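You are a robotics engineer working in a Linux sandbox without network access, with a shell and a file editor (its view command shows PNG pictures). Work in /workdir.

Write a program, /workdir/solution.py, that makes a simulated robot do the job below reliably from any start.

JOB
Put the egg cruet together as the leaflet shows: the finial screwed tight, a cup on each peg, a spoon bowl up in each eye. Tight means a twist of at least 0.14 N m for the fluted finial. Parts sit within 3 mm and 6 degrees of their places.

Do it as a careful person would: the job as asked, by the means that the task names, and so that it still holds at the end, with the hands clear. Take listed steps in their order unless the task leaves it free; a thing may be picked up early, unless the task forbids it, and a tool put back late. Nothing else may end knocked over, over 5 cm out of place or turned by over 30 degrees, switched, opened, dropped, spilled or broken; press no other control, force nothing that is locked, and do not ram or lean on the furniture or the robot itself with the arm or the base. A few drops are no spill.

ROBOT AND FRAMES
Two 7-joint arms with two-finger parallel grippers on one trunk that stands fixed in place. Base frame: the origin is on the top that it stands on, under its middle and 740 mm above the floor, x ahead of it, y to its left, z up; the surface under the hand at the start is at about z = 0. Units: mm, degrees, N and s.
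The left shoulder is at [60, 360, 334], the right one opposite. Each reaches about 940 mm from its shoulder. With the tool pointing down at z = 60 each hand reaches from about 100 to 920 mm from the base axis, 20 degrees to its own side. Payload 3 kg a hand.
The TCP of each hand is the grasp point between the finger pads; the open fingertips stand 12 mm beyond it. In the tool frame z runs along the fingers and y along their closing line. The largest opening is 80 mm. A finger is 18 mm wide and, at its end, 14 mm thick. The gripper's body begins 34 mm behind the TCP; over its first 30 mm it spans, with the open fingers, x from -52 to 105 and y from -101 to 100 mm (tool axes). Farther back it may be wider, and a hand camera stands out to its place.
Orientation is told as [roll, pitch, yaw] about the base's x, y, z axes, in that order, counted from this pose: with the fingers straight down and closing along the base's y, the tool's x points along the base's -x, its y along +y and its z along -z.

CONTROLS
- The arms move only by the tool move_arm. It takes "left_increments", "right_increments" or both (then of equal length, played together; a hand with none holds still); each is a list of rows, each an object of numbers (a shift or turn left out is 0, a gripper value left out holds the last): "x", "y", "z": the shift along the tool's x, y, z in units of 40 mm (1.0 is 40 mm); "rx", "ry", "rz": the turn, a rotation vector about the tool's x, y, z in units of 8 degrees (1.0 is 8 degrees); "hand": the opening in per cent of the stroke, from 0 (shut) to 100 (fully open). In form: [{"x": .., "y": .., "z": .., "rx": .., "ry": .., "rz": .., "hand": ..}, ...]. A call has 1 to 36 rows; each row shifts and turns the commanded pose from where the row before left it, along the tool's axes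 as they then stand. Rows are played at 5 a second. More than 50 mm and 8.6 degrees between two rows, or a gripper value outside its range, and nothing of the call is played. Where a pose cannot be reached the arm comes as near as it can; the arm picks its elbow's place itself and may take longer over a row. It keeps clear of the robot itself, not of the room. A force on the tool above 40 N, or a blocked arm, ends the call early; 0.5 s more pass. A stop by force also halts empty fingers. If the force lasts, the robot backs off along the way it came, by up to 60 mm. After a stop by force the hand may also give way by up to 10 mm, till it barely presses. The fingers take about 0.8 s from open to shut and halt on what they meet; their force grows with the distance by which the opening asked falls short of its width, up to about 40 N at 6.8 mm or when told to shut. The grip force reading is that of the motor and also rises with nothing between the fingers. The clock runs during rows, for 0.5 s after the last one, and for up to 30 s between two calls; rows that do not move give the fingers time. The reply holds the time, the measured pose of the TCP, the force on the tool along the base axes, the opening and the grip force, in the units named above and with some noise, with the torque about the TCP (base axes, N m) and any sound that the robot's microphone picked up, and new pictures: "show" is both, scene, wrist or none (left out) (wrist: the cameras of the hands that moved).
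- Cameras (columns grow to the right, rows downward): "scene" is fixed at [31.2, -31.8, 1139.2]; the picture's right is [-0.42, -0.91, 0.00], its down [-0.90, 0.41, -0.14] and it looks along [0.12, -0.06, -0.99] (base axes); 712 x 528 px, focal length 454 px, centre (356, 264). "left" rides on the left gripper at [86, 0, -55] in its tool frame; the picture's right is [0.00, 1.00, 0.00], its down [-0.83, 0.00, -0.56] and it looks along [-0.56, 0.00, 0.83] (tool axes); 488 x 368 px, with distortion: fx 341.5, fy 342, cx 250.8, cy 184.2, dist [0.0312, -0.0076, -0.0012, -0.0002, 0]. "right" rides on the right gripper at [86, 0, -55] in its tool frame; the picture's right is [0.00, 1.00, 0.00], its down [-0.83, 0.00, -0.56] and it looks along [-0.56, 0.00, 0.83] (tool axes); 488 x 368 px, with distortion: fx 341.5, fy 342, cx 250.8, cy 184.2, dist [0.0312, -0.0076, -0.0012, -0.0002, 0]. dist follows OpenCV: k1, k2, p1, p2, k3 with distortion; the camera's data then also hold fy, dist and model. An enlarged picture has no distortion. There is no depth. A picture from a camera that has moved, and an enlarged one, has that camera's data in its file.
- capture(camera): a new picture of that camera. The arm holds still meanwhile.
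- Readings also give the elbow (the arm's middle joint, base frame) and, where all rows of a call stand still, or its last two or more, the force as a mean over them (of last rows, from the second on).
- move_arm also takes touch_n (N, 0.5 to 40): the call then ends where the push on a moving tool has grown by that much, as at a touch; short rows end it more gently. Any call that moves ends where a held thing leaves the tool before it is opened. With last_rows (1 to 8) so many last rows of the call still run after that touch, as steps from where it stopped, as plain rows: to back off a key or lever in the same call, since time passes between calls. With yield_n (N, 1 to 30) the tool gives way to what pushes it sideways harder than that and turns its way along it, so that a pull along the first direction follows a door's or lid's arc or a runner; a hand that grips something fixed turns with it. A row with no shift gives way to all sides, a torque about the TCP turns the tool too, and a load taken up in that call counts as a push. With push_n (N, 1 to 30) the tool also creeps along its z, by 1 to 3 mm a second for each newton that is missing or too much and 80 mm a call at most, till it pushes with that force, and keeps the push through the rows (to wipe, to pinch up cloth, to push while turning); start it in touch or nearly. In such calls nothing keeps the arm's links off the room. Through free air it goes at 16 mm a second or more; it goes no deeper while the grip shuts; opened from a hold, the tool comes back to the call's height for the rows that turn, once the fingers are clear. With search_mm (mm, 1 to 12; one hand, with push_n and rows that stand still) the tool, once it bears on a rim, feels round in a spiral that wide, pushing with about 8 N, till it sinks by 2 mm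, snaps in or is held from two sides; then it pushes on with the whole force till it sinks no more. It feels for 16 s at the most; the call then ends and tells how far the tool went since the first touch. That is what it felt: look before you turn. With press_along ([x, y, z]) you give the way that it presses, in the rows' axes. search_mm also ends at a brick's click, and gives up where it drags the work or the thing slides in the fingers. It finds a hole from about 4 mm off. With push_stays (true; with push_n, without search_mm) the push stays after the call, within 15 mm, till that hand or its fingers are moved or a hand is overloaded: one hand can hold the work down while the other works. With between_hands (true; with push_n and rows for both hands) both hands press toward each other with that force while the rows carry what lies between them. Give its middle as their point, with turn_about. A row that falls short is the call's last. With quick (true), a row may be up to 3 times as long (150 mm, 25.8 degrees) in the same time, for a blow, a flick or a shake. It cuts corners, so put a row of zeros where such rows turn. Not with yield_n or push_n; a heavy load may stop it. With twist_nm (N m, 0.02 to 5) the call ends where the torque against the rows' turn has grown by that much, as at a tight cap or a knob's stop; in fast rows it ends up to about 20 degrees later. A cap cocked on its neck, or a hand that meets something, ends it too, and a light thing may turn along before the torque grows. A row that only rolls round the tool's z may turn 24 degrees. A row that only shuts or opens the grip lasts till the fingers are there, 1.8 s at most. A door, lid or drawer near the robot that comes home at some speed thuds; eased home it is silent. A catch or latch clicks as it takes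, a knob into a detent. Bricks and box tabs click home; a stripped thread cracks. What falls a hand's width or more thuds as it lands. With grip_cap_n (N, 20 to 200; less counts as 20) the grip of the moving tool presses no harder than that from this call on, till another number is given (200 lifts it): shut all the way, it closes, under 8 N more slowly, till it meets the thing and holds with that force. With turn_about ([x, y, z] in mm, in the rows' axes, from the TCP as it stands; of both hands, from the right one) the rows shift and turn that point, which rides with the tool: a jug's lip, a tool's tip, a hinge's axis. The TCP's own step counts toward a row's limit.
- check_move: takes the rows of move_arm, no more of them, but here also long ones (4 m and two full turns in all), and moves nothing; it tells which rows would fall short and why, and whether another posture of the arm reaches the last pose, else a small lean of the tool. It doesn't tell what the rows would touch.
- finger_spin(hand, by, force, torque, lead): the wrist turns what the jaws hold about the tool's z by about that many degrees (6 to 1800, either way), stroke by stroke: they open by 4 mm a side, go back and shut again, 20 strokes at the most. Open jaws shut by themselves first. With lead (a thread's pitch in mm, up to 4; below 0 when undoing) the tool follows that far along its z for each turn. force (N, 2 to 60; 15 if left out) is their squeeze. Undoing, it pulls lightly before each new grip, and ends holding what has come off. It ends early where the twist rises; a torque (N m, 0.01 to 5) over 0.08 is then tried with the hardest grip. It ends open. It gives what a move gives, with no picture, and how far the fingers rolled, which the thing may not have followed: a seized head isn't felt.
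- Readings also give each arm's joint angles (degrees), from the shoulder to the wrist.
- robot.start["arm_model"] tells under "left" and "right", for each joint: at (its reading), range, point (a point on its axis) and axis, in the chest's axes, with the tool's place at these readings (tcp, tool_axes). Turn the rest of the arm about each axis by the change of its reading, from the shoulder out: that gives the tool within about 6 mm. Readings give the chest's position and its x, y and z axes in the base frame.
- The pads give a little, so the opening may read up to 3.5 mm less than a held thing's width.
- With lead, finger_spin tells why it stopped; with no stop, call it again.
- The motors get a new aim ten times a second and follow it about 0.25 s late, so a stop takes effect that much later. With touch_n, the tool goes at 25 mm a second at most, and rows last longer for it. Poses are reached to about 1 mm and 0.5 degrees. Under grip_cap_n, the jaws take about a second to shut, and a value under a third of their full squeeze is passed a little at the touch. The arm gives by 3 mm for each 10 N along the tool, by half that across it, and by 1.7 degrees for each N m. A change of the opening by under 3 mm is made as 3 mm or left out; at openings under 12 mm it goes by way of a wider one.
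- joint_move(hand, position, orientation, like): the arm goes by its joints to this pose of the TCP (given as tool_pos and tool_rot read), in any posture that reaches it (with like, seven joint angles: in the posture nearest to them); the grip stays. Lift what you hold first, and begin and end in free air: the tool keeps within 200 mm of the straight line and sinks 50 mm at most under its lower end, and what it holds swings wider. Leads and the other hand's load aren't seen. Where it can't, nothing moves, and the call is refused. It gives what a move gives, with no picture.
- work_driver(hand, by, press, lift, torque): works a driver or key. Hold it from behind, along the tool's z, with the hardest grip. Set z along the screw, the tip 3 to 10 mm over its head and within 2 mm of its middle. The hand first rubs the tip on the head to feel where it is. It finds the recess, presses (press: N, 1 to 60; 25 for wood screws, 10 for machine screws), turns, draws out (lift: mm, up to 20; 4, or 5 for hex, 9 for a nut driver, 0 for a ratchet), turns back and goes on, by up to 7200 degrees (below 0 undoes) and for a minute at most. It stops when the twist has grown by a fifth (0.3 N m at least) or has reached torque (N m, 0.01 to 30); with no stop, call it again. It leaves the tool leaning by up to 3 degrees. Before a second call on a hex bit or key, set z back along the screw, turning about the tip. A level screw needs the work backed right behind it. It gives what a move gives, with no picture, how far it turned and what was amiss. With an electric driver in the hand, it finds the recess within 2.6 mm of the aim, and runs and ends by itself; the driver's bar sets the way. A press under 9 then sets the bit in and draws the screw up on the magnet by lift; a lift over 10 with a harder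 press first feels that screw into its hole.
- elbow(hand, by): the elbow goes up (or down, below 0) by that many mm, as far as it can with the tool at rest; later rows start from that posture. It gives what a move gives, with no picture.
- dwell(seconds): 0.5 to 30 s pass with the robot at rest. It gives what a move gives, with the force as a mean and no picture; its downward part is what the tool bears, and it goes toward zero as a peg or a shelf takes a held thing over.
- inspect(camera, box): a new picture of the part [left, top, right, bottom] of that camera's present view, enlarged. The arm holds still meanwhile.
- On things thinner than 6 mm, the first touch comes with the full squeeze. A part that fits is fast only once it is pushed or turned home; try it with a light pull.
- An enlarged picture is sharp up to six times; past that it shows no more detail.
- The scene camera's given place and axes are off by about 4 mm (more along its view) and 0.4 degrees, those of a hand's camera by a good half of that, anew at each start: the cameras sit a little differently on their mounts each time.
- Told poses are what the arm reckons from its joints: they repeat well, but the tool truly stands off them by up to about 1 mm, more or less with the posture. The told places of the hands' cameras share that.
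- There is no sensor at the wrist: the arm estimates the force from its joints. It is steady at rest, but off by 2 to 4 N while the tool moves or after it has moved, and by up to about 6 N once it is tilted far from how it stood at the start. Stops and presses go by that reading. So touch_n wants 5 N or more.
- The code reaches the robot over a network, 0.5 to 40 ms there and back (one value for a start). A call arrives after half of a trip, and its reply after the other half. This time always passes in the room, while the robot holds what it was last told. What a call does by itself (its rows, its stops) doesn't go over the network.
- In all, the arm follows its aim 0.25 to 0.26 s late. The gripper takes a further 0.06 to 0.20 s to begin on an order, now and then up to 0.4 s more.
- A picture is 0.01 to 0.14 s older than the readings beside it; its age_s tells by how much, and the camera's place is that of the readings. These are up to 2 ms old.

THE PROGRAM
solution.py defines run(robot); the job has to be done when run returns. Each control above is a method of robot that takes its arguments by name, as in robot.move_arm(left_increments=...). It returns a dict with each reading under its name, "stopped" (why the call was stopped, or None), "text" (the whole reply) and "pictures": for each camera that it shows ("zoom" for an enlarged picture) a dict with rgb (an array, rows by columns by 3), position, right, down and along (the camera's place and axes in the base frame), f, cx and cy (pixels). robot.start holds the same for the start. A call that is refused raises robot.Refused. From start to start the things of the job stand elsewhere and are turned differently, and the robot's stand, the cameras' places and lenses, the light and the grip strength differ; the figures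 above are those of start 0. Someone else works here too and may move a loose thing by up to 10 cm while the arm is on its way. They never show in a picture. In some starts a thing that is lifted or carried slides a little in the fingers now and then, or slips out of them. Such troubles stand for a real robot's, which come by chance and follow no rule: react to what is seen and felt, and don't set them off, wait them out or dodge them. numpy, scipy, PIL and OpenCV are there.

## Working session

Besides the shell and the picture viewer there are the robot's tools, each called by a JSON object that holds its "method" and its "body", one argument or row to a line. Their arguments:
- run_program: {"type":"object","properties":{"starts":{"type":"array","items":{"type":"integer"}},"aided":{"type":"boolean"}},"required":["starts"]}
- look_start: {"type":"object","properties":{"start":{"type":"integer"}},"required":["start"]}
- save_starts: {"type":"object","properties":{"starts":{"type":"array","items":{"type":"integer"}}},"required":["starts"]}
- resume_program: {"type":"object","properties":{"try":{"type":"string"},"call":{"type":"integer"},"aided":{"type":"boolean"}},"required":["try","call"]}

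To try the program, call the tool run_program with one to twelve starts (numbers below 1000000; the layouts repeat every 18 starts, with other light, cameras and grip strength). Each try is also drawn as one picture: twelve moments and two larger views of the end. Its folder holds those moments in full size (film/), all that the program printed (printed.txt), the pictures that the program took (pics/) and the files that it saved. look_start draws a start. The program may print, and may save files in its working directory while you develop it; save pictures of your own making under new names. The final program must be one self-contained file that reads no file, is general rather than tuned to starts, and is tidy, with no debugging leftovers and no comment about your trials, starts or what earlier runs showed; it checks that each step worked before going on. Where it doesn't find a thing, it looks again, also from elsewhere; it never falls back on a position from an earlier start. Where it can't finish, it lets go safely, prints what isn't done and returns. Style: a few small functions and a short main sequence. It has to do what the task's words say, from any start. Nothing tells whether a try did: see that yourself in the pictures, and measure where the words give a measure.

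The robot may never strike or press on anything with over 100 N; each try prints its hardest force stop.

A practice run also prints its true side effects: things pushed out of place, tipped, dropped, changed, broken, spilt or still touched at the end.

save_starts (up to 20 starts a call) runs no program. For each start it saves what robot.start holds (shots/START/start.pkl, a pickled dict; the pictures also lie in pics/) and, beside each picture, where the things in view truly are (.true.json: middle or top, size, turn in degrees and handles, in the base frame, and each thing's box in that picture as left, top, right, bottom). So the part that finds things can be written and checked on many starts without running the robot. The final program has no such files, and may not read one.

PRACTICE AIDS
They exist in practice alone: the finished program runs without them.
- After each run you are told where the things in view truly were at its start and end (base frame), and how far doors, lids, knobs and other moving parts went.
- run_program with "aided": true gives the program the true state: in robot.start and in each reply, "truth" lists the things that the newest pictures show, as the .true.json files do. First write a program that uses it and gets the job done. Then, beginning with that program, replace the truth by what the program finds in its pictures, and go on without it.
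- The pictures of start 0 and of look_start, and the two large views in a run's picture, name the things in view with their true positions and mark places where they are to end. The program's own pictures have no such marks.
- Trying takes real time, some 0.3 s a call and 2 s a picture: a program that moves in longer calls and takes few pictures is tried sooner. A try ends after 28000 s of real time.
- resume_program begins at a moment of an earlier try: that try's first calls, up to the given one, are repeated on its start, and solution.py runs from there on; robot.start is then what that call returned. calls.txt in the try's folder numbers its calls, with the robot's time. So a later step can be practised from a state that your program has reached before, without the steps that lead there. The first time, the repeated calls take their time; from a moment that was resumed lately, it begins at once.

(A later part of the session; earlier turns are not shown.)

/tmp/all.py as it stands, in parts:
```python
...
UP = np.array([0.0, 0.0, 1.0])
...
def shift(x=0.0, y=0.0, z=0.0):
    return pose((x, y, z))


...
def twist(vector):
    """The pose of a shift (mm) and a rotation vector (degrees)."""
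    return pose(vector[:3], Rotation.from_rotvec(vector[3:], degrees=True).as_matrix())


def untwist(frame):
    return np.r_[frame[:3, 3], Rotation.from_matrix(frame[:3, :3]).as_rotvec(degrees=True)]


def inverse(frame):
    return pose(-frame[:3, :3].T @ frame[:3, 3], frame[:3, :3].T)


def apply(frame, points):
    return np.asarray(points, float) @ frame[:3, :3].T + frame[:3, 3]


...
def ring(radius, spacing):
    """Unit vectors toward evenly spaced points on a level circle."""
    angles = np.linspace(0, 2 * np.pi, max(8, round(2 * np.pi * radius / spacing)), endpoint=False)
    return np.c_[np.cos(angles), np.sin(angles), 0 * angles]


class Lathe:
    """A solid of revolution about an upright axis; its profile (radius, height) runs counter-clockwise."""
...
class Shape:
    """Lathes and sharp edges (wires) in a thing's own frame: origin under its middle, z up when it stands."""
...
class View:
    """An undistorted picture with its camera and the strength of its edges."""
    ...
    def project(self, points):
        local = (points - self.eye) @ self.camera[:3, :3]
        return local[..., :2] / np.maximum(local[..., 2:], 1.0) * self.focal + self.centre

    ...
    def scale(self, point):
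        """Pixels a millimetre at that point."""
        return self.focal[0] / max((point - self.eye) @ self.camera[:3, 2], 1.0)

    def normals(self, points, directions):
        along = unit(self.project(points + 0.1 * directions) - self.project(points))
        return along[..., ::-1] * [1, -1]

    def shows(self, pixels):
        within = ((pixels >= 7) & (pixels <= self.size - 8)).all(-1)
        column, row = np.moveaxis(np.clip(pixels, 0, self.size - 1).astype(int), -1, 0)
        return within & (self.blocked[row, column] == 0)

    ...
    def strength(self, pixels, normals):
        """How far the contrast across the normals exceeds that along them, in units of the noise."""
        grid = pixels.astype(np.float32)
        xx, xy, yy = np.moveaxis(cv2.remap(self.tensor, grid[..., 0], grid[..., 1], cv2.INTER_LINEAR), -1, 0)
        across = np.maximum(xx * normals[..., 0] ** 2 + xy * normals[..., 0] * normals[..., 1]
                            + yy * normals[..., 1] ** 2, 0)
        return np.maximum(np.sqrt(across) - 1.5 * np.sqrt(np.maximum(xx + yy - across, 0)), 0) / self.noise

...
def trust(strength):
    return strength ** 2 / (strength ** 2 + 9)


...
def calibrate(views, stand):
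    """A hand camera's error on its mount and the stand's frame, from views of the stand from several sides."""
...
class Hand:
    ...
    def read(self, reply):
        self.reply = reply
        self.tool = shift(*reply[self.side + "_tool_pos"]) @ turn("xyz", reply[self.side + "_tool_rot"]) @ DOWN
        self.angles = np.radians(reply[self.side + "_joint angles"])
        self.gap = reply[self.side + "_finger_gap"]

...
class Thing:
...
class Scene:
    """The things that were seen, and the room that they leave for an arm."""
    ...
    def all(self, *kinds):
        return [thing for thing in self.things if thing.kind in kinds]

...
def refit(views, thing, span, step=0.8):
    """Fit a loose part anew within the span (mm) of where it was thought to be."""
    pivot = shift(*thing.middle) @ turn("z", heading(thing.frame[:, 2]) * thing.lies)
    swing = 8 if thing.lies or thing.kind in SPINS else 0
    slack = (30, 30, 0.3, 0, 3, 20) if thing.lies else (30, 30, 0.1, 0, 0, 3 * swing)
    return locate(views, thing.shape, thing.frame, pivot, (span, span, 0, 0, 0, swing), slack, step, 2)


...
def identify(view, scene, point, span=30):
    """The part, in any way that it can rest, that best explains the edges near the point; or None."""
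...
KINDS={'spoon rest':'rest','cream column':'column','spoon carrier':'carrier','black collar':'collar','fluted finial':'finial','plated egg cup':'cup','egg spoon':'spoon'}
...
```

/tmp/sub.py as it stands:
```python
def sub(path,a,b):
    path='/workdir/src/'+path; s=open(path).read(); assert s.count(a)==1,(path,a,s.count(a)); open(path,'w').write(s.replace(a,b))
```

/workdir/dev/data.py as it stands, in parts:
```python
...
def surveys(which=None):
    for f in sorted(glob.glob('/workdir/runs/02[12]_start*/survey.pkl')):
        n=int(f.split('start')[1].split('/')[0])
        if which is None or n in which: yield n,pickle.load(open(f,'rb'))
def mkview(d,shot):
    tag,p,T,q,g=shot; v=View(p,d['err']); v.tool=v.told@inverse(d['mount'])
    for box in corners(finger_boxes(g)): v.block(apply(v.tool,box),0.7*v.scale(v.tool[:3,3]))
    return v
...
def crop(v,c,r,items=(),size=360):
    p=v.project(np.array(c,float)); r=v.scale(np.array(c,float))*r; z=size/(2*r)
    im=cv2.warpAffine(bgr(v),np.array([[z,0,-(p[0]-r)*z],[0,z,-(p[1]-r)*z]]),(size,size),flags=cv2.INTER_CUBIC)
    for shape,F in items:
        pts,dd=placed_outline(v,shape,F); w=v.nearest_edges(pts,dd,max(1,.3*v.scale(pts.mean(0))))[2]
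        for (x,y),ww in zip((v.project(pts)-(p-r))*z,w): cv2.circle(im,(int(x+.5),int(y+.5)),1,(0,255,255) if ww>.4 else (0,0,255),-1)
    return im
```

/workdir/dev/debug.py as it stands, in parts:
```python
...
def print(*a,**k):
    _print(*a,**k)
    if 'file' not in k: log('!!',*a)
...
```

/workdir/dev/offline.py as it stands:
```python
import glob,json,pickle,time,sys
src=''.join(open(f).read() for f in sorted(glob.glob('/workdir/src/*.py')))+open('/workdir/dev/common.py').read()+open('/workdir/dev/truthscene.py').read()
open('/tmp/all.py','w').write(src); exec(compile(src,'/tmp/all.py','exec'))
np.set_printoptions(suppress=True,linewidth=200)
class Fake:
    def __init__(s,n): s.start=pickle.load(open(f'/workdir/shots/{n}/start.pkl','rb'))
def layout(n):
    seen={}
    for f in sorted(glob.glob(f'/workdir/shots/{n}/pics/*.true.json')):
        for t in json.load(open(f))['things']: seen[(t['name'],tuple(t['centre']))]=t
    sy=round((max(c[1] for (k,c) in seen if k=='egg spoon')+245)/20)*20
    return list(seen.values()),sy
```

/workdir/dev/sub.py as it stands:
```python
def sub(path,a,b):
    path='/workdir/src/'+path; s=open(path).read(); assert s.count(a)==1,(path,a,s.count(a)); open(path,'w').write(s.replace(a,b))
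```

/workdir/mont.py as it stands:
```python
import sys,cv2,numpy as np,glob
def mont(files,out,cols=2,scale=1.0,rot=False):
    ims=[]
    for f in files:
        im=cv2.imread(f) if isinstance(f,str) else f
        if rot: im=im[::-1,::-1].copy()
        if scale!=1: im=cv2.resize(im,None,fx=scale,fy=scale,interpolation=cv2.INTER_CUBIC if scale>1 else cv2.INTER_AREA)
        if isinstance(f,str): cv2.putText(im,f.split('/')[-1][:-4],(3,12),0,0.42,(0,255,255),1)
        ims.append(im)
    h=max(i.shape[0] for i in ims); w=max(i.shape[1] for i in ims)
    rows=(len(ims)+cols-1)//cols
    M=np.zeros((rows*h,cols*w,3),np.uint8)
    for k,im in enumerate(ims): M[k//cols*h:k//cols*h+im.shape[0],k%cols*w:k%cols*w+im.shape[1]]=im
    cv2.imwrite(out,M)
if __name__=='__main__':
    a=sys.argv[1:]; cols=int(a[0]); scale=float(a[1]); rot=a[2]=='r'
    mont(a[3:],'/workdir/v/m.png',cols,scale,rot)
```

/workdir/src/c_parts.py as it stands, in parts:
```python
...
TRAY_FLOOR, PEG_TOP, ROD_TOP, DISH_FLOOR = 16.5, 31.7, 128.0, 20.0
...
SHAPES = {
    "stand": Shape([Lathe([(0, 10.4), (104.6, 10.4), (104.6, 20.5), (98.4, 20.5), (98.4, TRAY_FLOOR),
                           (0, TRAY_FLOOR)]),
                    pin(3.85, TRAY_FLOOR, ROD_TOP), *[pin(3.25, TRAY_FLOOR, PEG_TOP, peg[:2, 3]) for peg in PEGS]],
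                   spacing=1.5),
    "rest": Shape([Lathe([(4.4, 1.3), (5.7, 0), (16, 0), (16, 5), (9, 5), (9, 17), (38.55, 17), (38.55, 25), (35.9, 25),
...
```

```bash
cd /workdir; cut -c1-200 runs/025_start38/log.txt | sed -n 7,75p; grep -n "carrier" runs/025_start37/log.txt | head -8 | cut -c1-200
```

```text
[44 109s] identify [ 485. -308.] -> ('carrier', [481.5, -313.8, 17.0], 0) cpu 2
[57 135s] identify [376.  20.] -> ('column', [370.9, 14.7, 29.0], 0) cpu 2
[60 135s] identify [81. 27.] -> ('cup', [111.0, 32.3, 26.9], 0) cpu 2
[66 156s]   confirm cup d [ 0.1  3.3 -0.  -0.   0.   0. ] share 0.68 shown 0.81 ev 127 (111.1 35.5 -0.1) ln 0.0
[67 156s] identify [281. 145.] -> ('collar', [283.0, 142.9, 16.0], 0) cpu 2
[68 156s] identify [390. 258.] -> ('cup', [381.0, 249.8, 36.0], 0) cpu 2
[69 156s] identify [300. 280.] -> ('cup', [320.6, 274.6, 36.0], 0) cpu 2
[70 156s] identify [209. 246.] -> ('cup', [218.7, 227.2, 36.0], 0) cpu 2
[71 156s] identify [320. 113.] -> ('cup', [330.6, 105.2, 36.0], 0) cpu 2
[82 187s]   confirm cup d [ 2.1 -0.1 -0.   0.   0.   0. ] share 0.70 shown 1.00 ev 164 (322.7 274.5 8.9) ln 0.0
[83 187s]   confirm column d [ 2.1  3.3  0.   0.  -0.  -0. ] share 0.73 shown 0.93 ev 57 (373.0 18.0 9.0) ln 0.0
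[84 187s]   confirm collar d [ 2.  -0.1  0.  -0.   0.  -0. ] share 0.71 shown 1.00 ev 62 (284.9 142.7 9.0) ln 0.0
[85 187s] identify [465.  38.] -> ('rest', [463.1, 41.3, 24.0], 0) cpu 2
[86 187s] identify [500. 158.] -> ('cup', [499.7, 135.8, 36.0], 0) cpu 2
[90 197s]   confirm cup d [ 2.7 -3.4 -0.1  0.   0.   0. ] share 0.74 shown 1.00 ev 185 (333.2 101.8 8.9) ln 0.0
[91 197s]   confirm cup d [ 0.7 -3.4 -0.1  0.  -0.   0. ] share 0.74 shown 1.00 ev 187 (500.4 132.4 8.9) ln 0.0
[92 197s]   confirm rest d [ 0.7 -4.1  0.   0.  -0.  -0. ] share 0.65 shown 1.00 ev 158 (463.8 37.2 9.0) ln 0.0
[93 197s]   confirm carrier d [-0.   3.7 -0.   0.  -0.  -0. ] share 0.66 shown 1.00 ev 303 (481.4 -310.1 9.0) ln 0.0
[94 197s]   confirm collar d [ 0.8 -3.4 -0.   0.   0.  -0. ] share 0.69 shown 0.92 ev 53 (285.8 139.4 9.0) ln 0.0
[95 197s] identify [473. -29.] -> ('finial', [493.4, -33.7, 21.6], 89) cpu 2
[99 204s]   confirm cup d [ 2.7 -2.5 -0.1  0.   0.   0. ] share 0.71 shown 1.00 ev 169 (383.7 247.3 8.9) ln 0.0
[100 204s]   confirm cup d [ 0.7 -2.5 -0.1  0.   0.   0. ] share 0.65 shown 1.00 ev 144 (323.4 272.0 8.9) ln 0.0
[101 204s]   confirm finial d [-0.1  0.9 -0.   0.   0.5 -0. ] share 0.51 shown 1.00 ev 73 (474.2 -27.5 21.5) ln 90.0
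[105 214s] choose_plan rest [464.  37.  24.] left cost 4.1 | (461 36 45) yaw -150 tilt 52 -> (356 -122 61) yaw -59 tilt 52 cpu 1
[106 214s]   confirm rest d [ 0.7  0.6 -0.  -0.  -0.   0. ] share 0.49 shown 0.79 ev 55 (464.5 37.8 9.0) ln 0.0
[114 226s] take gap 18.3 cpu 0
[118 235s]   usual d [-1.2  0.  -0.4 -0.  -0.9 -0. ] share 0.24 ev -30
[118 235s]   measure_hold rest d [-7.2 -0.1  8.3 -0.2 -1.8 -0.2] share 0.60 shown 0.60 ev 70 (355.6 -120.2 141.0) ln 2.1
[122 245s] lower True dz -2.9 cpu 0
[126 250s]   check_seated rest d [-1.5 -0.1 -0.8  0.  -0.   0. ] share 0.36 shown 0.82 ev 5 (354.6 -118.9 24.7) ln 0.0
[130 257s]   confirm cup d [ 1.7 -2.8 -0.1  0.   0.   0. ] share 0.72 shown 1.00 ev 176 (220.4 224.3 8.9) ln 0.0
[131 257s]   confirm finial d [-1.   2.9 -0.   0.  -0.1  0.2] share 0.44 shown 1.00 ev 41 (474.0 -24.5 21.5) ln 89.9
[135 269s] choose_plan column [373.  18.  29.] left cost 9.9 | (371 17 33) yaw -150 tilt 37 -> (356 -121 79) yaw -59 tilt 38 cpu 1
[136 269s]   confirm column d [ 0.4 -2.3 -0.  -0.   0.   0. ] share 0.78 shown 1.00 ev 66 (373.4 15.7 9.0) ln 0.0
[144 281s] take gap 21.4 cpu 0
[148 289s]   usual d [ 0.5  0.1  1.7  0.  -0.7  0.1] share 0.75 ev 33
[148 289s]   measure_hold column d [-0.1  0.2  2.3  0.1 -0.6  0.2] share 0.83 shown 0.57 ev 42 (355.3 -118.8 151.4) ln 0.9
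[152 295s]   * move_arm stopped in row 7 (left hand): the force on the tool changed by as much as was asked; the commanded pose now li  [356.4, -122.5, 144.8] F [-0.9, 1.4, 1.4] gap 21.1
[153 296s]   * move_arm stopped in row 2 (left hand): the force on the tool changed by as much as was asked; the commanded pose now li  [356.7, -122.3, 144.3] F [-1.5, 0.8, -0.7] gap 21.1
[154 303s]   * move_arm stopped in row 4 (left hand): it sank and bears again, or is held from two sides; the commanded pose is now th  [356.7, -121.5, 78.8] F [1.5, -1.6, 1.0] gap 21.1
[154 303s] lower True dz -2.2 cpu 0
[158 308s]   check_seated column d [-1.   0.4 -0.5 -0.  -0.6  0. ] share 0.64 shown 1.00 ev 44 (355.2 -119.2 55.0) ln 0.6
[163 318s]   confirm carrier d [ 0.2 -2.9 -0.   0.  -0.  -0. ] share 0.74 shown 1.00 ev 390 (481.7 -313.0 8.9) ln 0.0
[166 323s] choose_plan carrier [ 482. -313.   17.] left cost 1.7 | (480 -312 25) yaw 155 tilt 24 -> (355 -121 111) yaw -59 tilt 24 cpu 1
[167 323s]   confirm carrier d [ 0.5 -0.2 -0.1 -0.  -0.  -0. ] share 0.49 shown 1.00 ev 137 (482.1 -313.2 8.8) ln 0.0
[174 338s] !! carrier: the carrier is not in the fingers
[174 338s] drop [('carrier', [482.0, -313.0, 17.0])] cpu 0
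[195 377s]   confirm cup d [ 1.  -4.8 -0.   0.   0.   0. ] share 0.64 shown 0.87 ev 123 (112.1 30.7 -0.1) ln 0.0
[203 392s]   confirm cup d [-0.7  3.6 -0.  -0.   0.   0. ] share 0.63 shown 1.00 ev 126 (111.4 34.3 -0.1) ln 0.0
[204 392s]   confirm collar d [-2.2  2.1  0.   0.  -0.  -0. ] share 0.84 shown 1.00 ev 86 (283.6 141.4 9.0) ln 0.0
[224 430s]   confirm finial d [ 2.  -2.3 -0.1 -0.   0.2 -0. ] share 0.49 shown 1.00 ev 57 (475.4 -27.3 21.5) ln 90.1
[225 430s] identify [ 498. -310.] -> ('carrier', [483.8, -313.8, 17.0], 0) cpu 2
[231 440s] choose_plan carrier [ 484. -314.   17.] left cost 2.2 | (482 -313 25) yaw 155 tilt 24 -> (355 -121 111) yaw -59 tilt 24 cpu 0
[232 440s]   confirm carrier d [ 0.1 -0.7 -0.1 -0.  -0.   0. ] share 0.51 shown 1.00 ev 155 (483.9 -314.5 8.9) ln 0.0
[237 452s] !! carrier: the carrier is not in the fingers
[237 452s] drop [('carrier', [484.0, -315.0, 17.0])] cpu 0
[244 462s]   confirm finial d [-0.5 -0.8 -0.  -0.  -0.5 -0.4] share 0.54 shown 1.00 ev 87 (474.7 -27.8 21.3) ln 89.6
[245 462s] identify [ 487. -311.] -> ('carrier', [485.2, -316.3, 17.0], 0) cpu 2
[254 483s]   confirm cup d [-3.1  1.2 -0.   0.  -0.   0. ] share 0.71 shown 0.97 ev 163 (330.2 103.0 8.9) ln 0.0
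[261 494s]   confirm cup d [-2.4  4.  -0.  -0.   0.   0. ] share 0.73 shown 1.00 ev 175 (218.0 228.4 8.9) ln 0.0
[262 494s]   confirm cup d [-3.4  3.7 -0.  -0.  -0.   0. ] share 0.73 shown 0.88 ev 156 (319.9 275.7 8.8) ln 0.0
[263 494s]   confirm collar d [-1.4  2.6  0.  -0.   0.  -0. ] share 0.72 shown 0.88 ev 57 (282.2 144.0 9.0) ln 0.0
[268 500s]   confirm cup d [-1.   4.4 -0.  -0.  -0.   0. ] share 0.64 shown 0.79 ev 110 (499.4 136.8 8.9) ln 0.0
[269 500s]   confirm cup d [ 2.2 -0.3 -0.  -0.   0.   0. ] share 0.62 shown 0.79 ev 103 (220.1 228.1 8.9) ln 0.0
[270 500s]   confirm collar d [ 2.3 -0.2  0.  -0.   0.  -0. ] share 0.67 shown 1.00 ev 55 (284.4 143.8 9.0) ln 0.0
[274 506s]   confirm cup d [ 0.5 -3.6 -0.   0.   0.   0. ] share 0.70 shown 0.79 ev 132 (220.6 224.5 8.8) ln 0.0
[275 506s]   confirm cup d [ 2.7 -3.7 -0.1  0.   0.   0. ] share 0.68 shown 1.00 ev 158 (322.6 272.0 8.8) ln 0.0
[276 506s]   confirm finial d [-1.3  3.2 -0.  -0.   0.7 -0. ] share 0.46 shown 1.00 ev 48 (474.3 -24.3 21.5) ln 90.3
[277 506s]   confirm collar d [ 0.5 -3.4  0.   0.   0.  -0. ] share 0.81 shown 1.00 ev 78 (284.9 140.4 9.0) ln 0.0
7:[44 110s] identify [ 438. -337.] -> ('carrier', [445.1, -324.2, 17.0], 0) cpu 2
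26:[95 198s]   confirm carrier d [ 0.3  3.8 -0.   0.   0.   0. ] share 0.69 shown 0.96 ev 317 (445.4 -320.5 9.0) ln 0.0
45:[163 325s] choose_plan carrier [ 445. -320.   17.] right cost 1.3 | (446 -320 25) yaw 18 tilt 23 -> (355 -119 111) yaw 0 tilt 23 cpu 1
46:[164 325s]   confirm carrier d [-0.9 -4.2 -0.1  0.   0.  -0. ] share 0.49 shown 1.00 ev 141 (444.5 -324.7 8.9) ln 0.0
47:[171 337s] !! carrier: the carrier is not in the fingers
48:[171 337s] drop [('carrier', [445.0, -325.0, 17.0])] cpu 0
49:[178 348s] identify [ 446. -334.] -> ('carrier', [445.2, -326.2, 17.0], 0) cpu 2
51:[187 362s]   confirm carrier d [-2.1  3.4 -0.   0.   0.   0. ] share 0.68 shown 0.89 ev 289 (443.0 -322.8 9.0) ln 0.0
```

```bash
cd /workdir && grep -h calibrate runs/02[345]*/log.txt | cut -c1-100; rm -f v/m.png; python3 mont.py 2 1.2 n runs/025_start38/o118_measure_hold_rest.png runs/025_start38/o126_check_seated_rest.png runs/025_start38/o148_measure_hold_column.png runs/025_start38/o101_confirm_finial.png; grep -A30 "take gap 3" runs/025_start38/log.txt | grep -v confirm | cut -c1-190 | head -24
```

```text
[15 32s] calibrate [ 0.7  2.   5.7 -0.1 -0.  -0. ] (354.5 -19.8 9.0) ln 0.0 cpu 2
[30 69s] calibrate [ 0.4 -0.8  3.6  0.1 -0.1 -0. ] (355.0 -19.1 9.0) ln 0.0 cpu 2
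[15 33s] calibrate [ 0.8  1.7  5.7 -0.1 -0.1 -0. ] (354.3 -19.9 9.0) ln 0.0 cpu 3
[30 70s] calibrate [ 0.1 -1.   3.5  0.1 -0.1 -0. ] (355.0 -19.0 9.0) ln 0.0 cpu 3
[16 34s] calibrate [1.1 0.5 6.2 0.1 0.2 0.1] (355.9 -120.1 9.0) ln 0.0 cpu 3
[31 72s] calibrate [-1.7  2.   7.6  0.  -0.1  0. ] (354.7 -120.3 9.0) ln 0.0 cpu 3
[16 34s] calibrate [1.  0.6 6.2 0.1 0.2 0.1] (355.7 -120.1 9.0) ln 0.0 cpu 3
[31 72s] calibrate [-1.8  2.   7.8  0.1 -0.1  0. ] (354.9 -120.2 9.0) ln 0.0 cpu 3
[16 36s] calibrate [ 0.9  0.6  7.6  0.   0.  -0. ] (354.5 -120.3 9.0) ln 0.0 cpu 3
[31 74s] calibrate [-0.2  1.7  3.   0.1  0.   0. ] (354.5 -119.3 9.0) ln 0.0 cpu 3
[16 35s] calibrate [ 0.4 -1.1  7.3 -0.1  0.2  0.1] (356.1 -120.6 9.0) ln 0.0 cpu 3
[31 73s] calibrate [ 1.3  3.   2.6  0.2 -0.1 -0.1] (354.6 -119.8 9.0) ln 0.0 cpu 3
[349 642s] take gap 37.8 cpu 0
[353 646s]   usual d [ 0.5 -0.  -0.4  0.   0.4 -0. ] share 0.29 ev -26
[353 646s]   measure_hold carrier d [-2.3 -1.1  1.7 -1.9  9.9 -0.3] share 0.63 shown 0.47 ev 112 (354.9 -120.8 151.1) ln 10.1
[357 654s] lower True dz -1.8 cpu 0
[361 658s]   check_seated carrier d [ 1.3 -0.4 -2.6 -0.2  0.1  0. ] share 0.59 shown 1.00 ev 225 (356.4 -119.3 92.9) ln 0.2
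[371 682s] choose_plan collar [286. 139.  16.] right cost 1.4 | (285 139 24) yaw 179 tilt 14 -> (355 -119 126) yaw 60 tilt 14 cpu 1
[380 695s] take gap 17.9 cpu 0
[384 702s]   usual d [ 0.2 -0.   0.7  0.   0.3 -0. ] share 0.35 ev 0
[384 702s]   measure_hold collar d [-2.4 -0.7  2.6  0.5  0.   0.1] share 0.64 shown 0.75 ev 32 (356.5 -119.7 148.6) ln 0.1
[388 709s] lower True dz -3.1 cpu 0
[392 714s]   check_seated collar d [-0.6 -0.6 -0.6 -0.  -0.1 -0.5] share 0.66 shown 1.00 ev 53 (355.6 -121.0 110.9) ln 0.1
[397 721s] !! finial: there is no way to take the finial
[402 726s] !! finial: there is no way to take the finial
[407 731s] !! finial: there is no way to take the finial
[412 736s] !! finial: there is no way to take the finial
[417 741s] !! finial: there is no way to take the finial
[423 746s] !! finial: there is no way to take the finial
[428 751s] !! finial: there is no way to take the finial
[430 754s] !! Not done: a finial is not in its place
[433 762s] END real 1024 cpu 175
```

View /workdir/v/m.png

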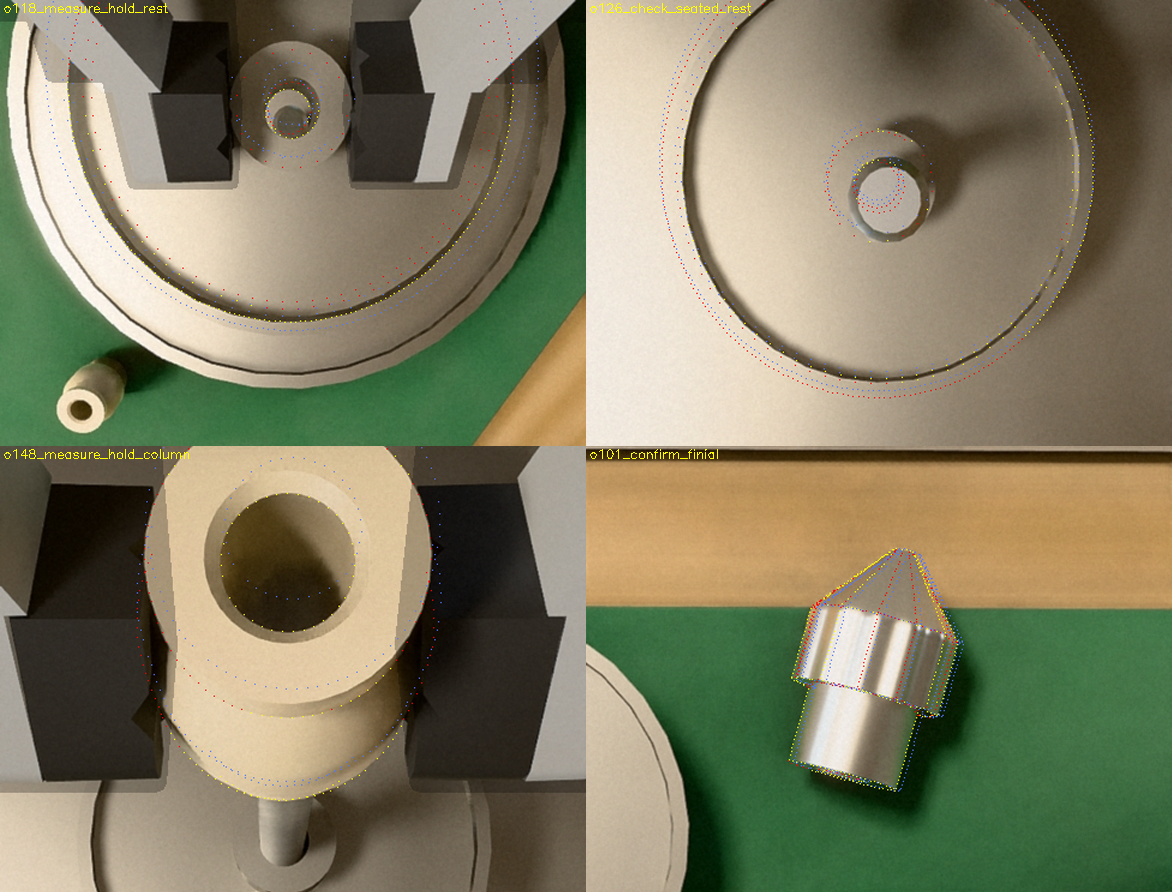

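```bash
cd /workdir && cat > /tmp/t8.py <<'E'
exec(open('/workdir/dev/data.py').read())
first=True
for n,d in surveys([18,19,20,23,25]):
    if first: print({t['name']:t['size'] for t in d['truth']}); print([(s[0][0],round(s[1]['position'][2])) for s in d['shots']]); first=False
    obs=[]
    for s in d['shots']:
        v=mkview(d,s)
        for t in d['truth']:
            k=KINDS.get(t['name'])
            if k not in('rest','cup','column','collar') or t['tilt']>5: continue
            c=np.array(t['centre']); th=Thing(k,shift(c[0],c[1],t['foot_top_z'][0]))
            if not v.shows(v.project(apply(th.frame,th.shape.hull))).all(): continue
            f=refit([v],th,5,1.0)
            if f.share<0.55: continue
            top=th.shape.height*0.85*UP
            obs.append((v,s[0][0],apply(th.frame,top),v.project(apply(f.frame,top))))
    def res(x,kinds=None):
        r=[]
        for v,tag,p,px in obs:
            loc=apply(inverse(v.told@twist(x[:6])),p); q=loc[:2]/loc[2]*v.focal*(1+x[6]/100)+v.centre
            r.append((q-px)/v.scale(p))
        return np.r_[np.ravel(r),x[:7]/[5,5,20,1,1,1,10]*0.5]
    s=least_squares(res,np.zeros(7),loss='soft_l1',f_scale=.7); J=s.jac; sd=np.sqrt(np.diag(np.linalg.inv(J.T@J)))*0.5
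    s0=least_squares(lambda x:res(np.r_[x,0]),np.zeros(6),loss='soft_l1',f_scale=.7)
    print(n,len(obs),'cal',untwist(d['err']).round(1),'fit',s.x.round(2),'sd',sd[[2,6]].round(2),'rms %.2f'%s.fun.std(),'| f fixed',s0.x.round(1),'%.2f'%s0.fun.std(),'| cal rms %.2f'%res(np.r_[untwist(d['err']),0]).std())
E
python3 /tmp/t8.py
```

```text
{'spoon rest': [76.0, 76.0, 30.0], 'cream column': [21.0, 21.0, 40.0], 'spoon carrier': [62.0, 71.0, 16.0], 'black collar': [18.0, 18.0, 14.0], 'plated egg cup': [44.0, 42.0, 54.0], 'egg spoon': [20.0, 5.0, 111.0], 'fluted finial': [26.0, 26.0, 40.0], 'cruet stand': [209.0, 209.0, 128.0], 'cruet leaflet': [420.0, 193.0, 265.0]}
[('f', 520), ('c', 356), ('c', 256), ('c', 306), ('s', 430), ('zoom', 430), ('zoom', 430), ('zoom', 430), ('zoom', 430), ('zoom', 430), ('zoom', 430), ('s', 430), ('s', 430), ('s', 430), ('zoom', 430), ('zoom', 430), ('zoom', 430), ('s', 430), ('s', 416), ('s', 416), ('zoom', 416), ('zoom', 416), ('s', 430)]
18 28 cal [-0.7  0.2  2.6  0.1 -0.1 -0. ] fit [-0.85  1.46 -1.24  0.25 -0.1   0.18 -0.05] sd [2.62 0.66] rms 0.22 | f fixed [-0.9  1.5 -1.5  0.2 -0.1  0.2] 0.22 | cal rms 1.17
19 28 cal [-0.1 -0.4  1.   0.   0.   0. ] fit [-0.29 -0.78  1.24 -0.1  -0.05  0.18 -0.95] sd [3.08 0.78] rms 0.45 | f fixed [-0.7 -0.3 -2.5 -0.   0.   0.2] 0.47 | cal rms 1.16
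20 30 cal [ 1.1  1.2  4.9  0.  -0.  -0. ] fit [ 0.4   1.55  2.25 -0.01  0.12 -0.09 -0.29] sd [3.05 0.79] rms 0.37 | f fixed [ 0.2  1.6  1.1 -0.   0.1 -0.1] 0.37 | cal rms 1.05
23 27 cal [ 1.5 -1.7  3.8  0.1  0.1  0. ] fit [ 1.54 -2.26  0.09 -0.01  0.16 -0.11 -0.2 ] sd [3.22 0.83] rms 0.31 | f fixed [ 1.4 -2.3 -0.7 -0.   0.2 -0.1] 0.31 | cal rms 1.32
25 23 cal [-2.   1.4  5.  -0.   0.1  0.1] fit [-2.98  1.67  3.42 -0.16  0.18  0.05 -0.55] sd [3.52 0.9 ] rms 0.49 | f fixed [-3.2  1.8  1.3 -0.1  0.2  0.1] 0.49 | cal rms 1.24
```

```bash
cd /workdir && cat > /tmp/t9.py <<'E'
exec(open('/workdir/dev/data.py').read())
ERR={18:[-0.9,1.5,-1.5,0.2,-0.1,0.2],19:[-0.7,-0.3,-2.5,0,0,0.2],20:[0.2,1.6,1.1,0,0.1,-0.1],23:[1.4,-2.3,-0.7,0,0.2,-0.1],25:[-3.2,1.8,1.3,-0.1,0.2,0.1]}
V=[]
for n,d in surveys(list(ERR)):
    d['err']=twist(np.array(ERR[n],float)); st=[t for t in d['truth'] if t['name']=='cruet stand'][0]
    V+=[(mkview(d,s),shift(*st['centre'][:2],9)) for s in d['shots'] if s[0][0]=='c']
print(st)
# radial edge profile on the plane z
def prof(v,F,z,rs):
    out=[]
    for r in rs:
        u=ring(100,3); pts=apply(F,r*u+z*UP); px=v.project(pts); nn=v.normals(pts,np.cross(UP,u)); ok=v.shows(px)
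        out.append(trust(v.strength(px[:,None],nn[:,None]))[:,0][ok].mean())
    return np.array(out)
rs=np.arange(96,109,.25)
for z in (18,20.5,22,24,26):
    P=np.mean([prof(v,F,z,rs) for v,F in V],0); pk=[(rs[i],round(P[i],2)) for i in range(1,len(rs)-1) if P[i]>P[i-1] and P[i]>=P[i+1]]
    print(z,pk)
ims=[crop(v,F[:3,3]+20*UP,118,[(SHAPES['stand'],F)],620) for v,F in V[1:3]]
mont(ims,'/workdir/v/m.png',2)
E
rm -f v/m.png; python3 /tmp/t9.py
```

```text
Traceback (most recent call last):
  File "/tmp/t9.py", line 5, in <module>
    d['err']=twist(np.array(ERR[n],float)); st=[t for t in d['truth'] if t['name']=='cruet stand'][0]
                                               ~~~~~~~~~~~~~~~~~~~~~~~~~~~~~~~~~~~~~~~~~~~~~~~~~~~^^^
IndexError: list index out of range
```

View /workdir/v/m.png

```text
The path /workdir/v/m.png does not exist. Please provide a valid path.
```

```bash
cd /workdir && python3 - <<'E'
s=open('/tmp/t9.py').read()
s=s.replace("st=[t for t in d['truth'] if t['name']=='cruet stand'][0]","st={'centre':[355,round(d['stand'][1,3]/20)*20]}")
open('/tmp/t9.py','w').write(s)
E
rm -f v/m.png; python3 /tmp/t9.py; grep -h -A12 '"cruet stand"' shots/*/pics/*.true.json | tr -d ' \n' | cut -c1-400
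```

```text
{'centre': [355, -120]}
18 [(np.float64(100.0), np.float64(0.74)), (np.float64(106.75), np.float64(0.97))]
20.5 [(np.float64(99.5), np.float64(0.74)), (np.float64(106.0), np.float64(0.98))]
22 [(np.float64(97.0), np.float64(0.67)), (np.float64(99.0), np.float64(0.73)), (np.float64(105.5), np.float64(0.98))]
24 [(np.float64(96.75), np.float64(0.67)), (np.float64(98.25), np.float64(0.68)), (np.float64(105.0), np.float64(0.95))]
26 [(np.float64(104.5), np.float64(0.89))]
{"time_s":0.0,"things":[{"name":"spoonrest","centre":[450.0,140.0,24.0],"size":[76.0,76.0,30.0],"yaw":-90.0,"tilt":0,"foot_top_z":[9.0,39.0]},{"name":"creamcolumn","centre":[327.0,188.0,29.0],"size":[21.0,21.0,40.0],"yaw":-159.0,"tilt":0,"foot_top_z":[9.0,49.0]},{"name":"spooncarrier","centre":[450.0,-180.0,17.0],"size":[62.0,71.0,16.0],"yaw":-90.0,"tilt":0,"foot_top_z":[9.0,25.0]},{"name":"blackc
```

View /workdir/v/m.png

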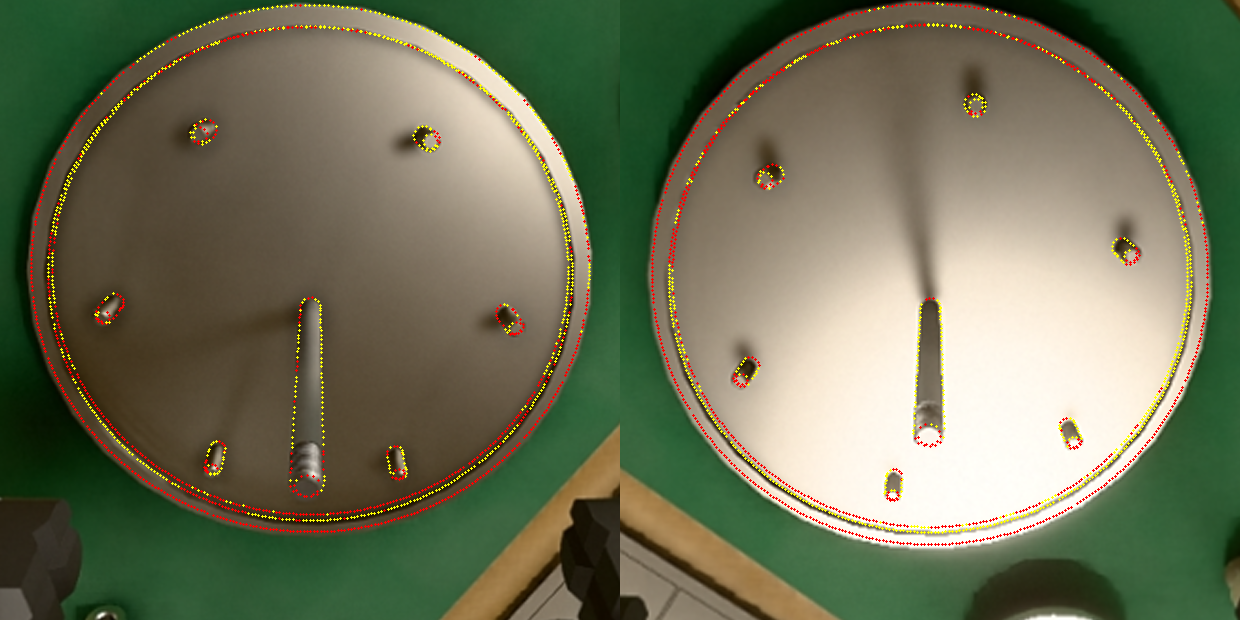

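```bash
cd /workdir && cat > /tmp/e3.py <<'E'
exec(open('/workdir/dev/sub.py').read())
sub('c_parts.py','(104.6, 10.4), (104.6, 20.5), (98.4, 20.5), (98.4, TRAY_FLOOR)','(106, 10.4), (106, 20.5), (99.6, 20.5), (99.6, TRAY_FLOOR)')
E
python3 /tmp/e3.py; cat > /tmp/t10.py <<'E'
exec(open('/workdir/dev/data.py').read())
V={}
for n,d in surveys():
    st=shift(355,round(d['stand'][1,3]/20)*20,9)
    d['err'],s2=calibrate([View(s[1]) for s in d['shots'] if s[0][0]=='c'],st); print(n,untwist(d['err']).round(1),(s2-st)[:2,3].round(1))
    for s in d['shots']:
        if s[0][0]!='zoom': continue
        t=[t for t in d['truth'] if (t['name'],tuple(t['centre']))==s[0][1]][0]; c=np.array(t['centre']); k=KINDS[t['name']]
        v=mkview(d,s); sc=Scene(); sc.things.append(Thing('board',st))
        if len(V.get(k,[]))>=9: continue
        th=identify(v,sc,c,6)
        if th: V.setdefault(k,[]).append((v,th,c))
        else: print('none',n,k)
pickle.dump({k:[({a:b for a,b in v.__dict__.items() if a!='responses'},th.frame,c) for v,th,c in V[k]] for k in V},open('/tmp/zooms.pkl','wb'))
import copy
for k in V:
    base=SHAPES[k]; out=[]
    for s in (1,1.005,1.01,1.015,1.02,1.03):
        sh=Shape([Lathe(l.profile*[s,1],l.at[:2]*(1+(s-1)),l.smooth,l.faint) for l in base.lathes],[w*[s,s,1] for w in base.wires],base.spacing)
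        r=[]
        for v,th,c in V[k]:
            t2=copy.copy(th); t2.shape=sh; r.append(refit([v],t2,0.1).share)
        out.append('%.3f'%np.mean(r))
    print(k,len(V[k]),out,'pos rms',np.std([(th.middle-c)[:2] for v,th,c in V[k]],0).round(1))
E
python3 /tmp/t10.py
```

```text
18 [-0.9  0.1 -1.   0.1 -0.1 -0. ] [-0.1 -0.1]
19 [-0.1 -0.5 -2.6 -0.1  0.   0. ] [-0.5  0.9]
20 [ 1.1  1.2  1.3 -0.  -0.  -0. ] [-0.6 -0.1]
none 20 column
23 [ 1.5 -1.7  0.2  0.1  0.1  0. ] [ 0.3 -0.8]
25 [-2.1  1.5  1.4 -0.1  0.1  0.1] [-1.   0.5]
26 [-1.8 -0.4 -0.2 -0.1  0.3  0.1] [-0.1  0.1]
27 [-1.   1.  -2.5 -0.   0.2  0.1] [-0.1 -0.6]
rest 7 ['0.571', '0.679', '0.755', '0.661', '0.477', '0.362'] pos rms [0.5 0.8]
column 6 ['0.604', '0.663', '0.710', '0.745', '0.769', '0.783'] pos rms [0.5 0.9]
cup 9 ['0.783', '0.823', '0.798', '0.712', '0.600', '0.481'] pos rms [0.3 0.5]
collar 7 ['0.799', '0.824', '0.833', '0.831', '0.817', '0.759'] pos rms [0.5 0.4]
carrier 7 ['0.730', '0.777', '0.776', '0.726', '0.651', '0.512'] pos rms [0.3 0.8]
finial 2 ['0.592', '0.602', '0.617', '0.620', '0.618', '0.619'] pos rms [0.4 0.6]
```

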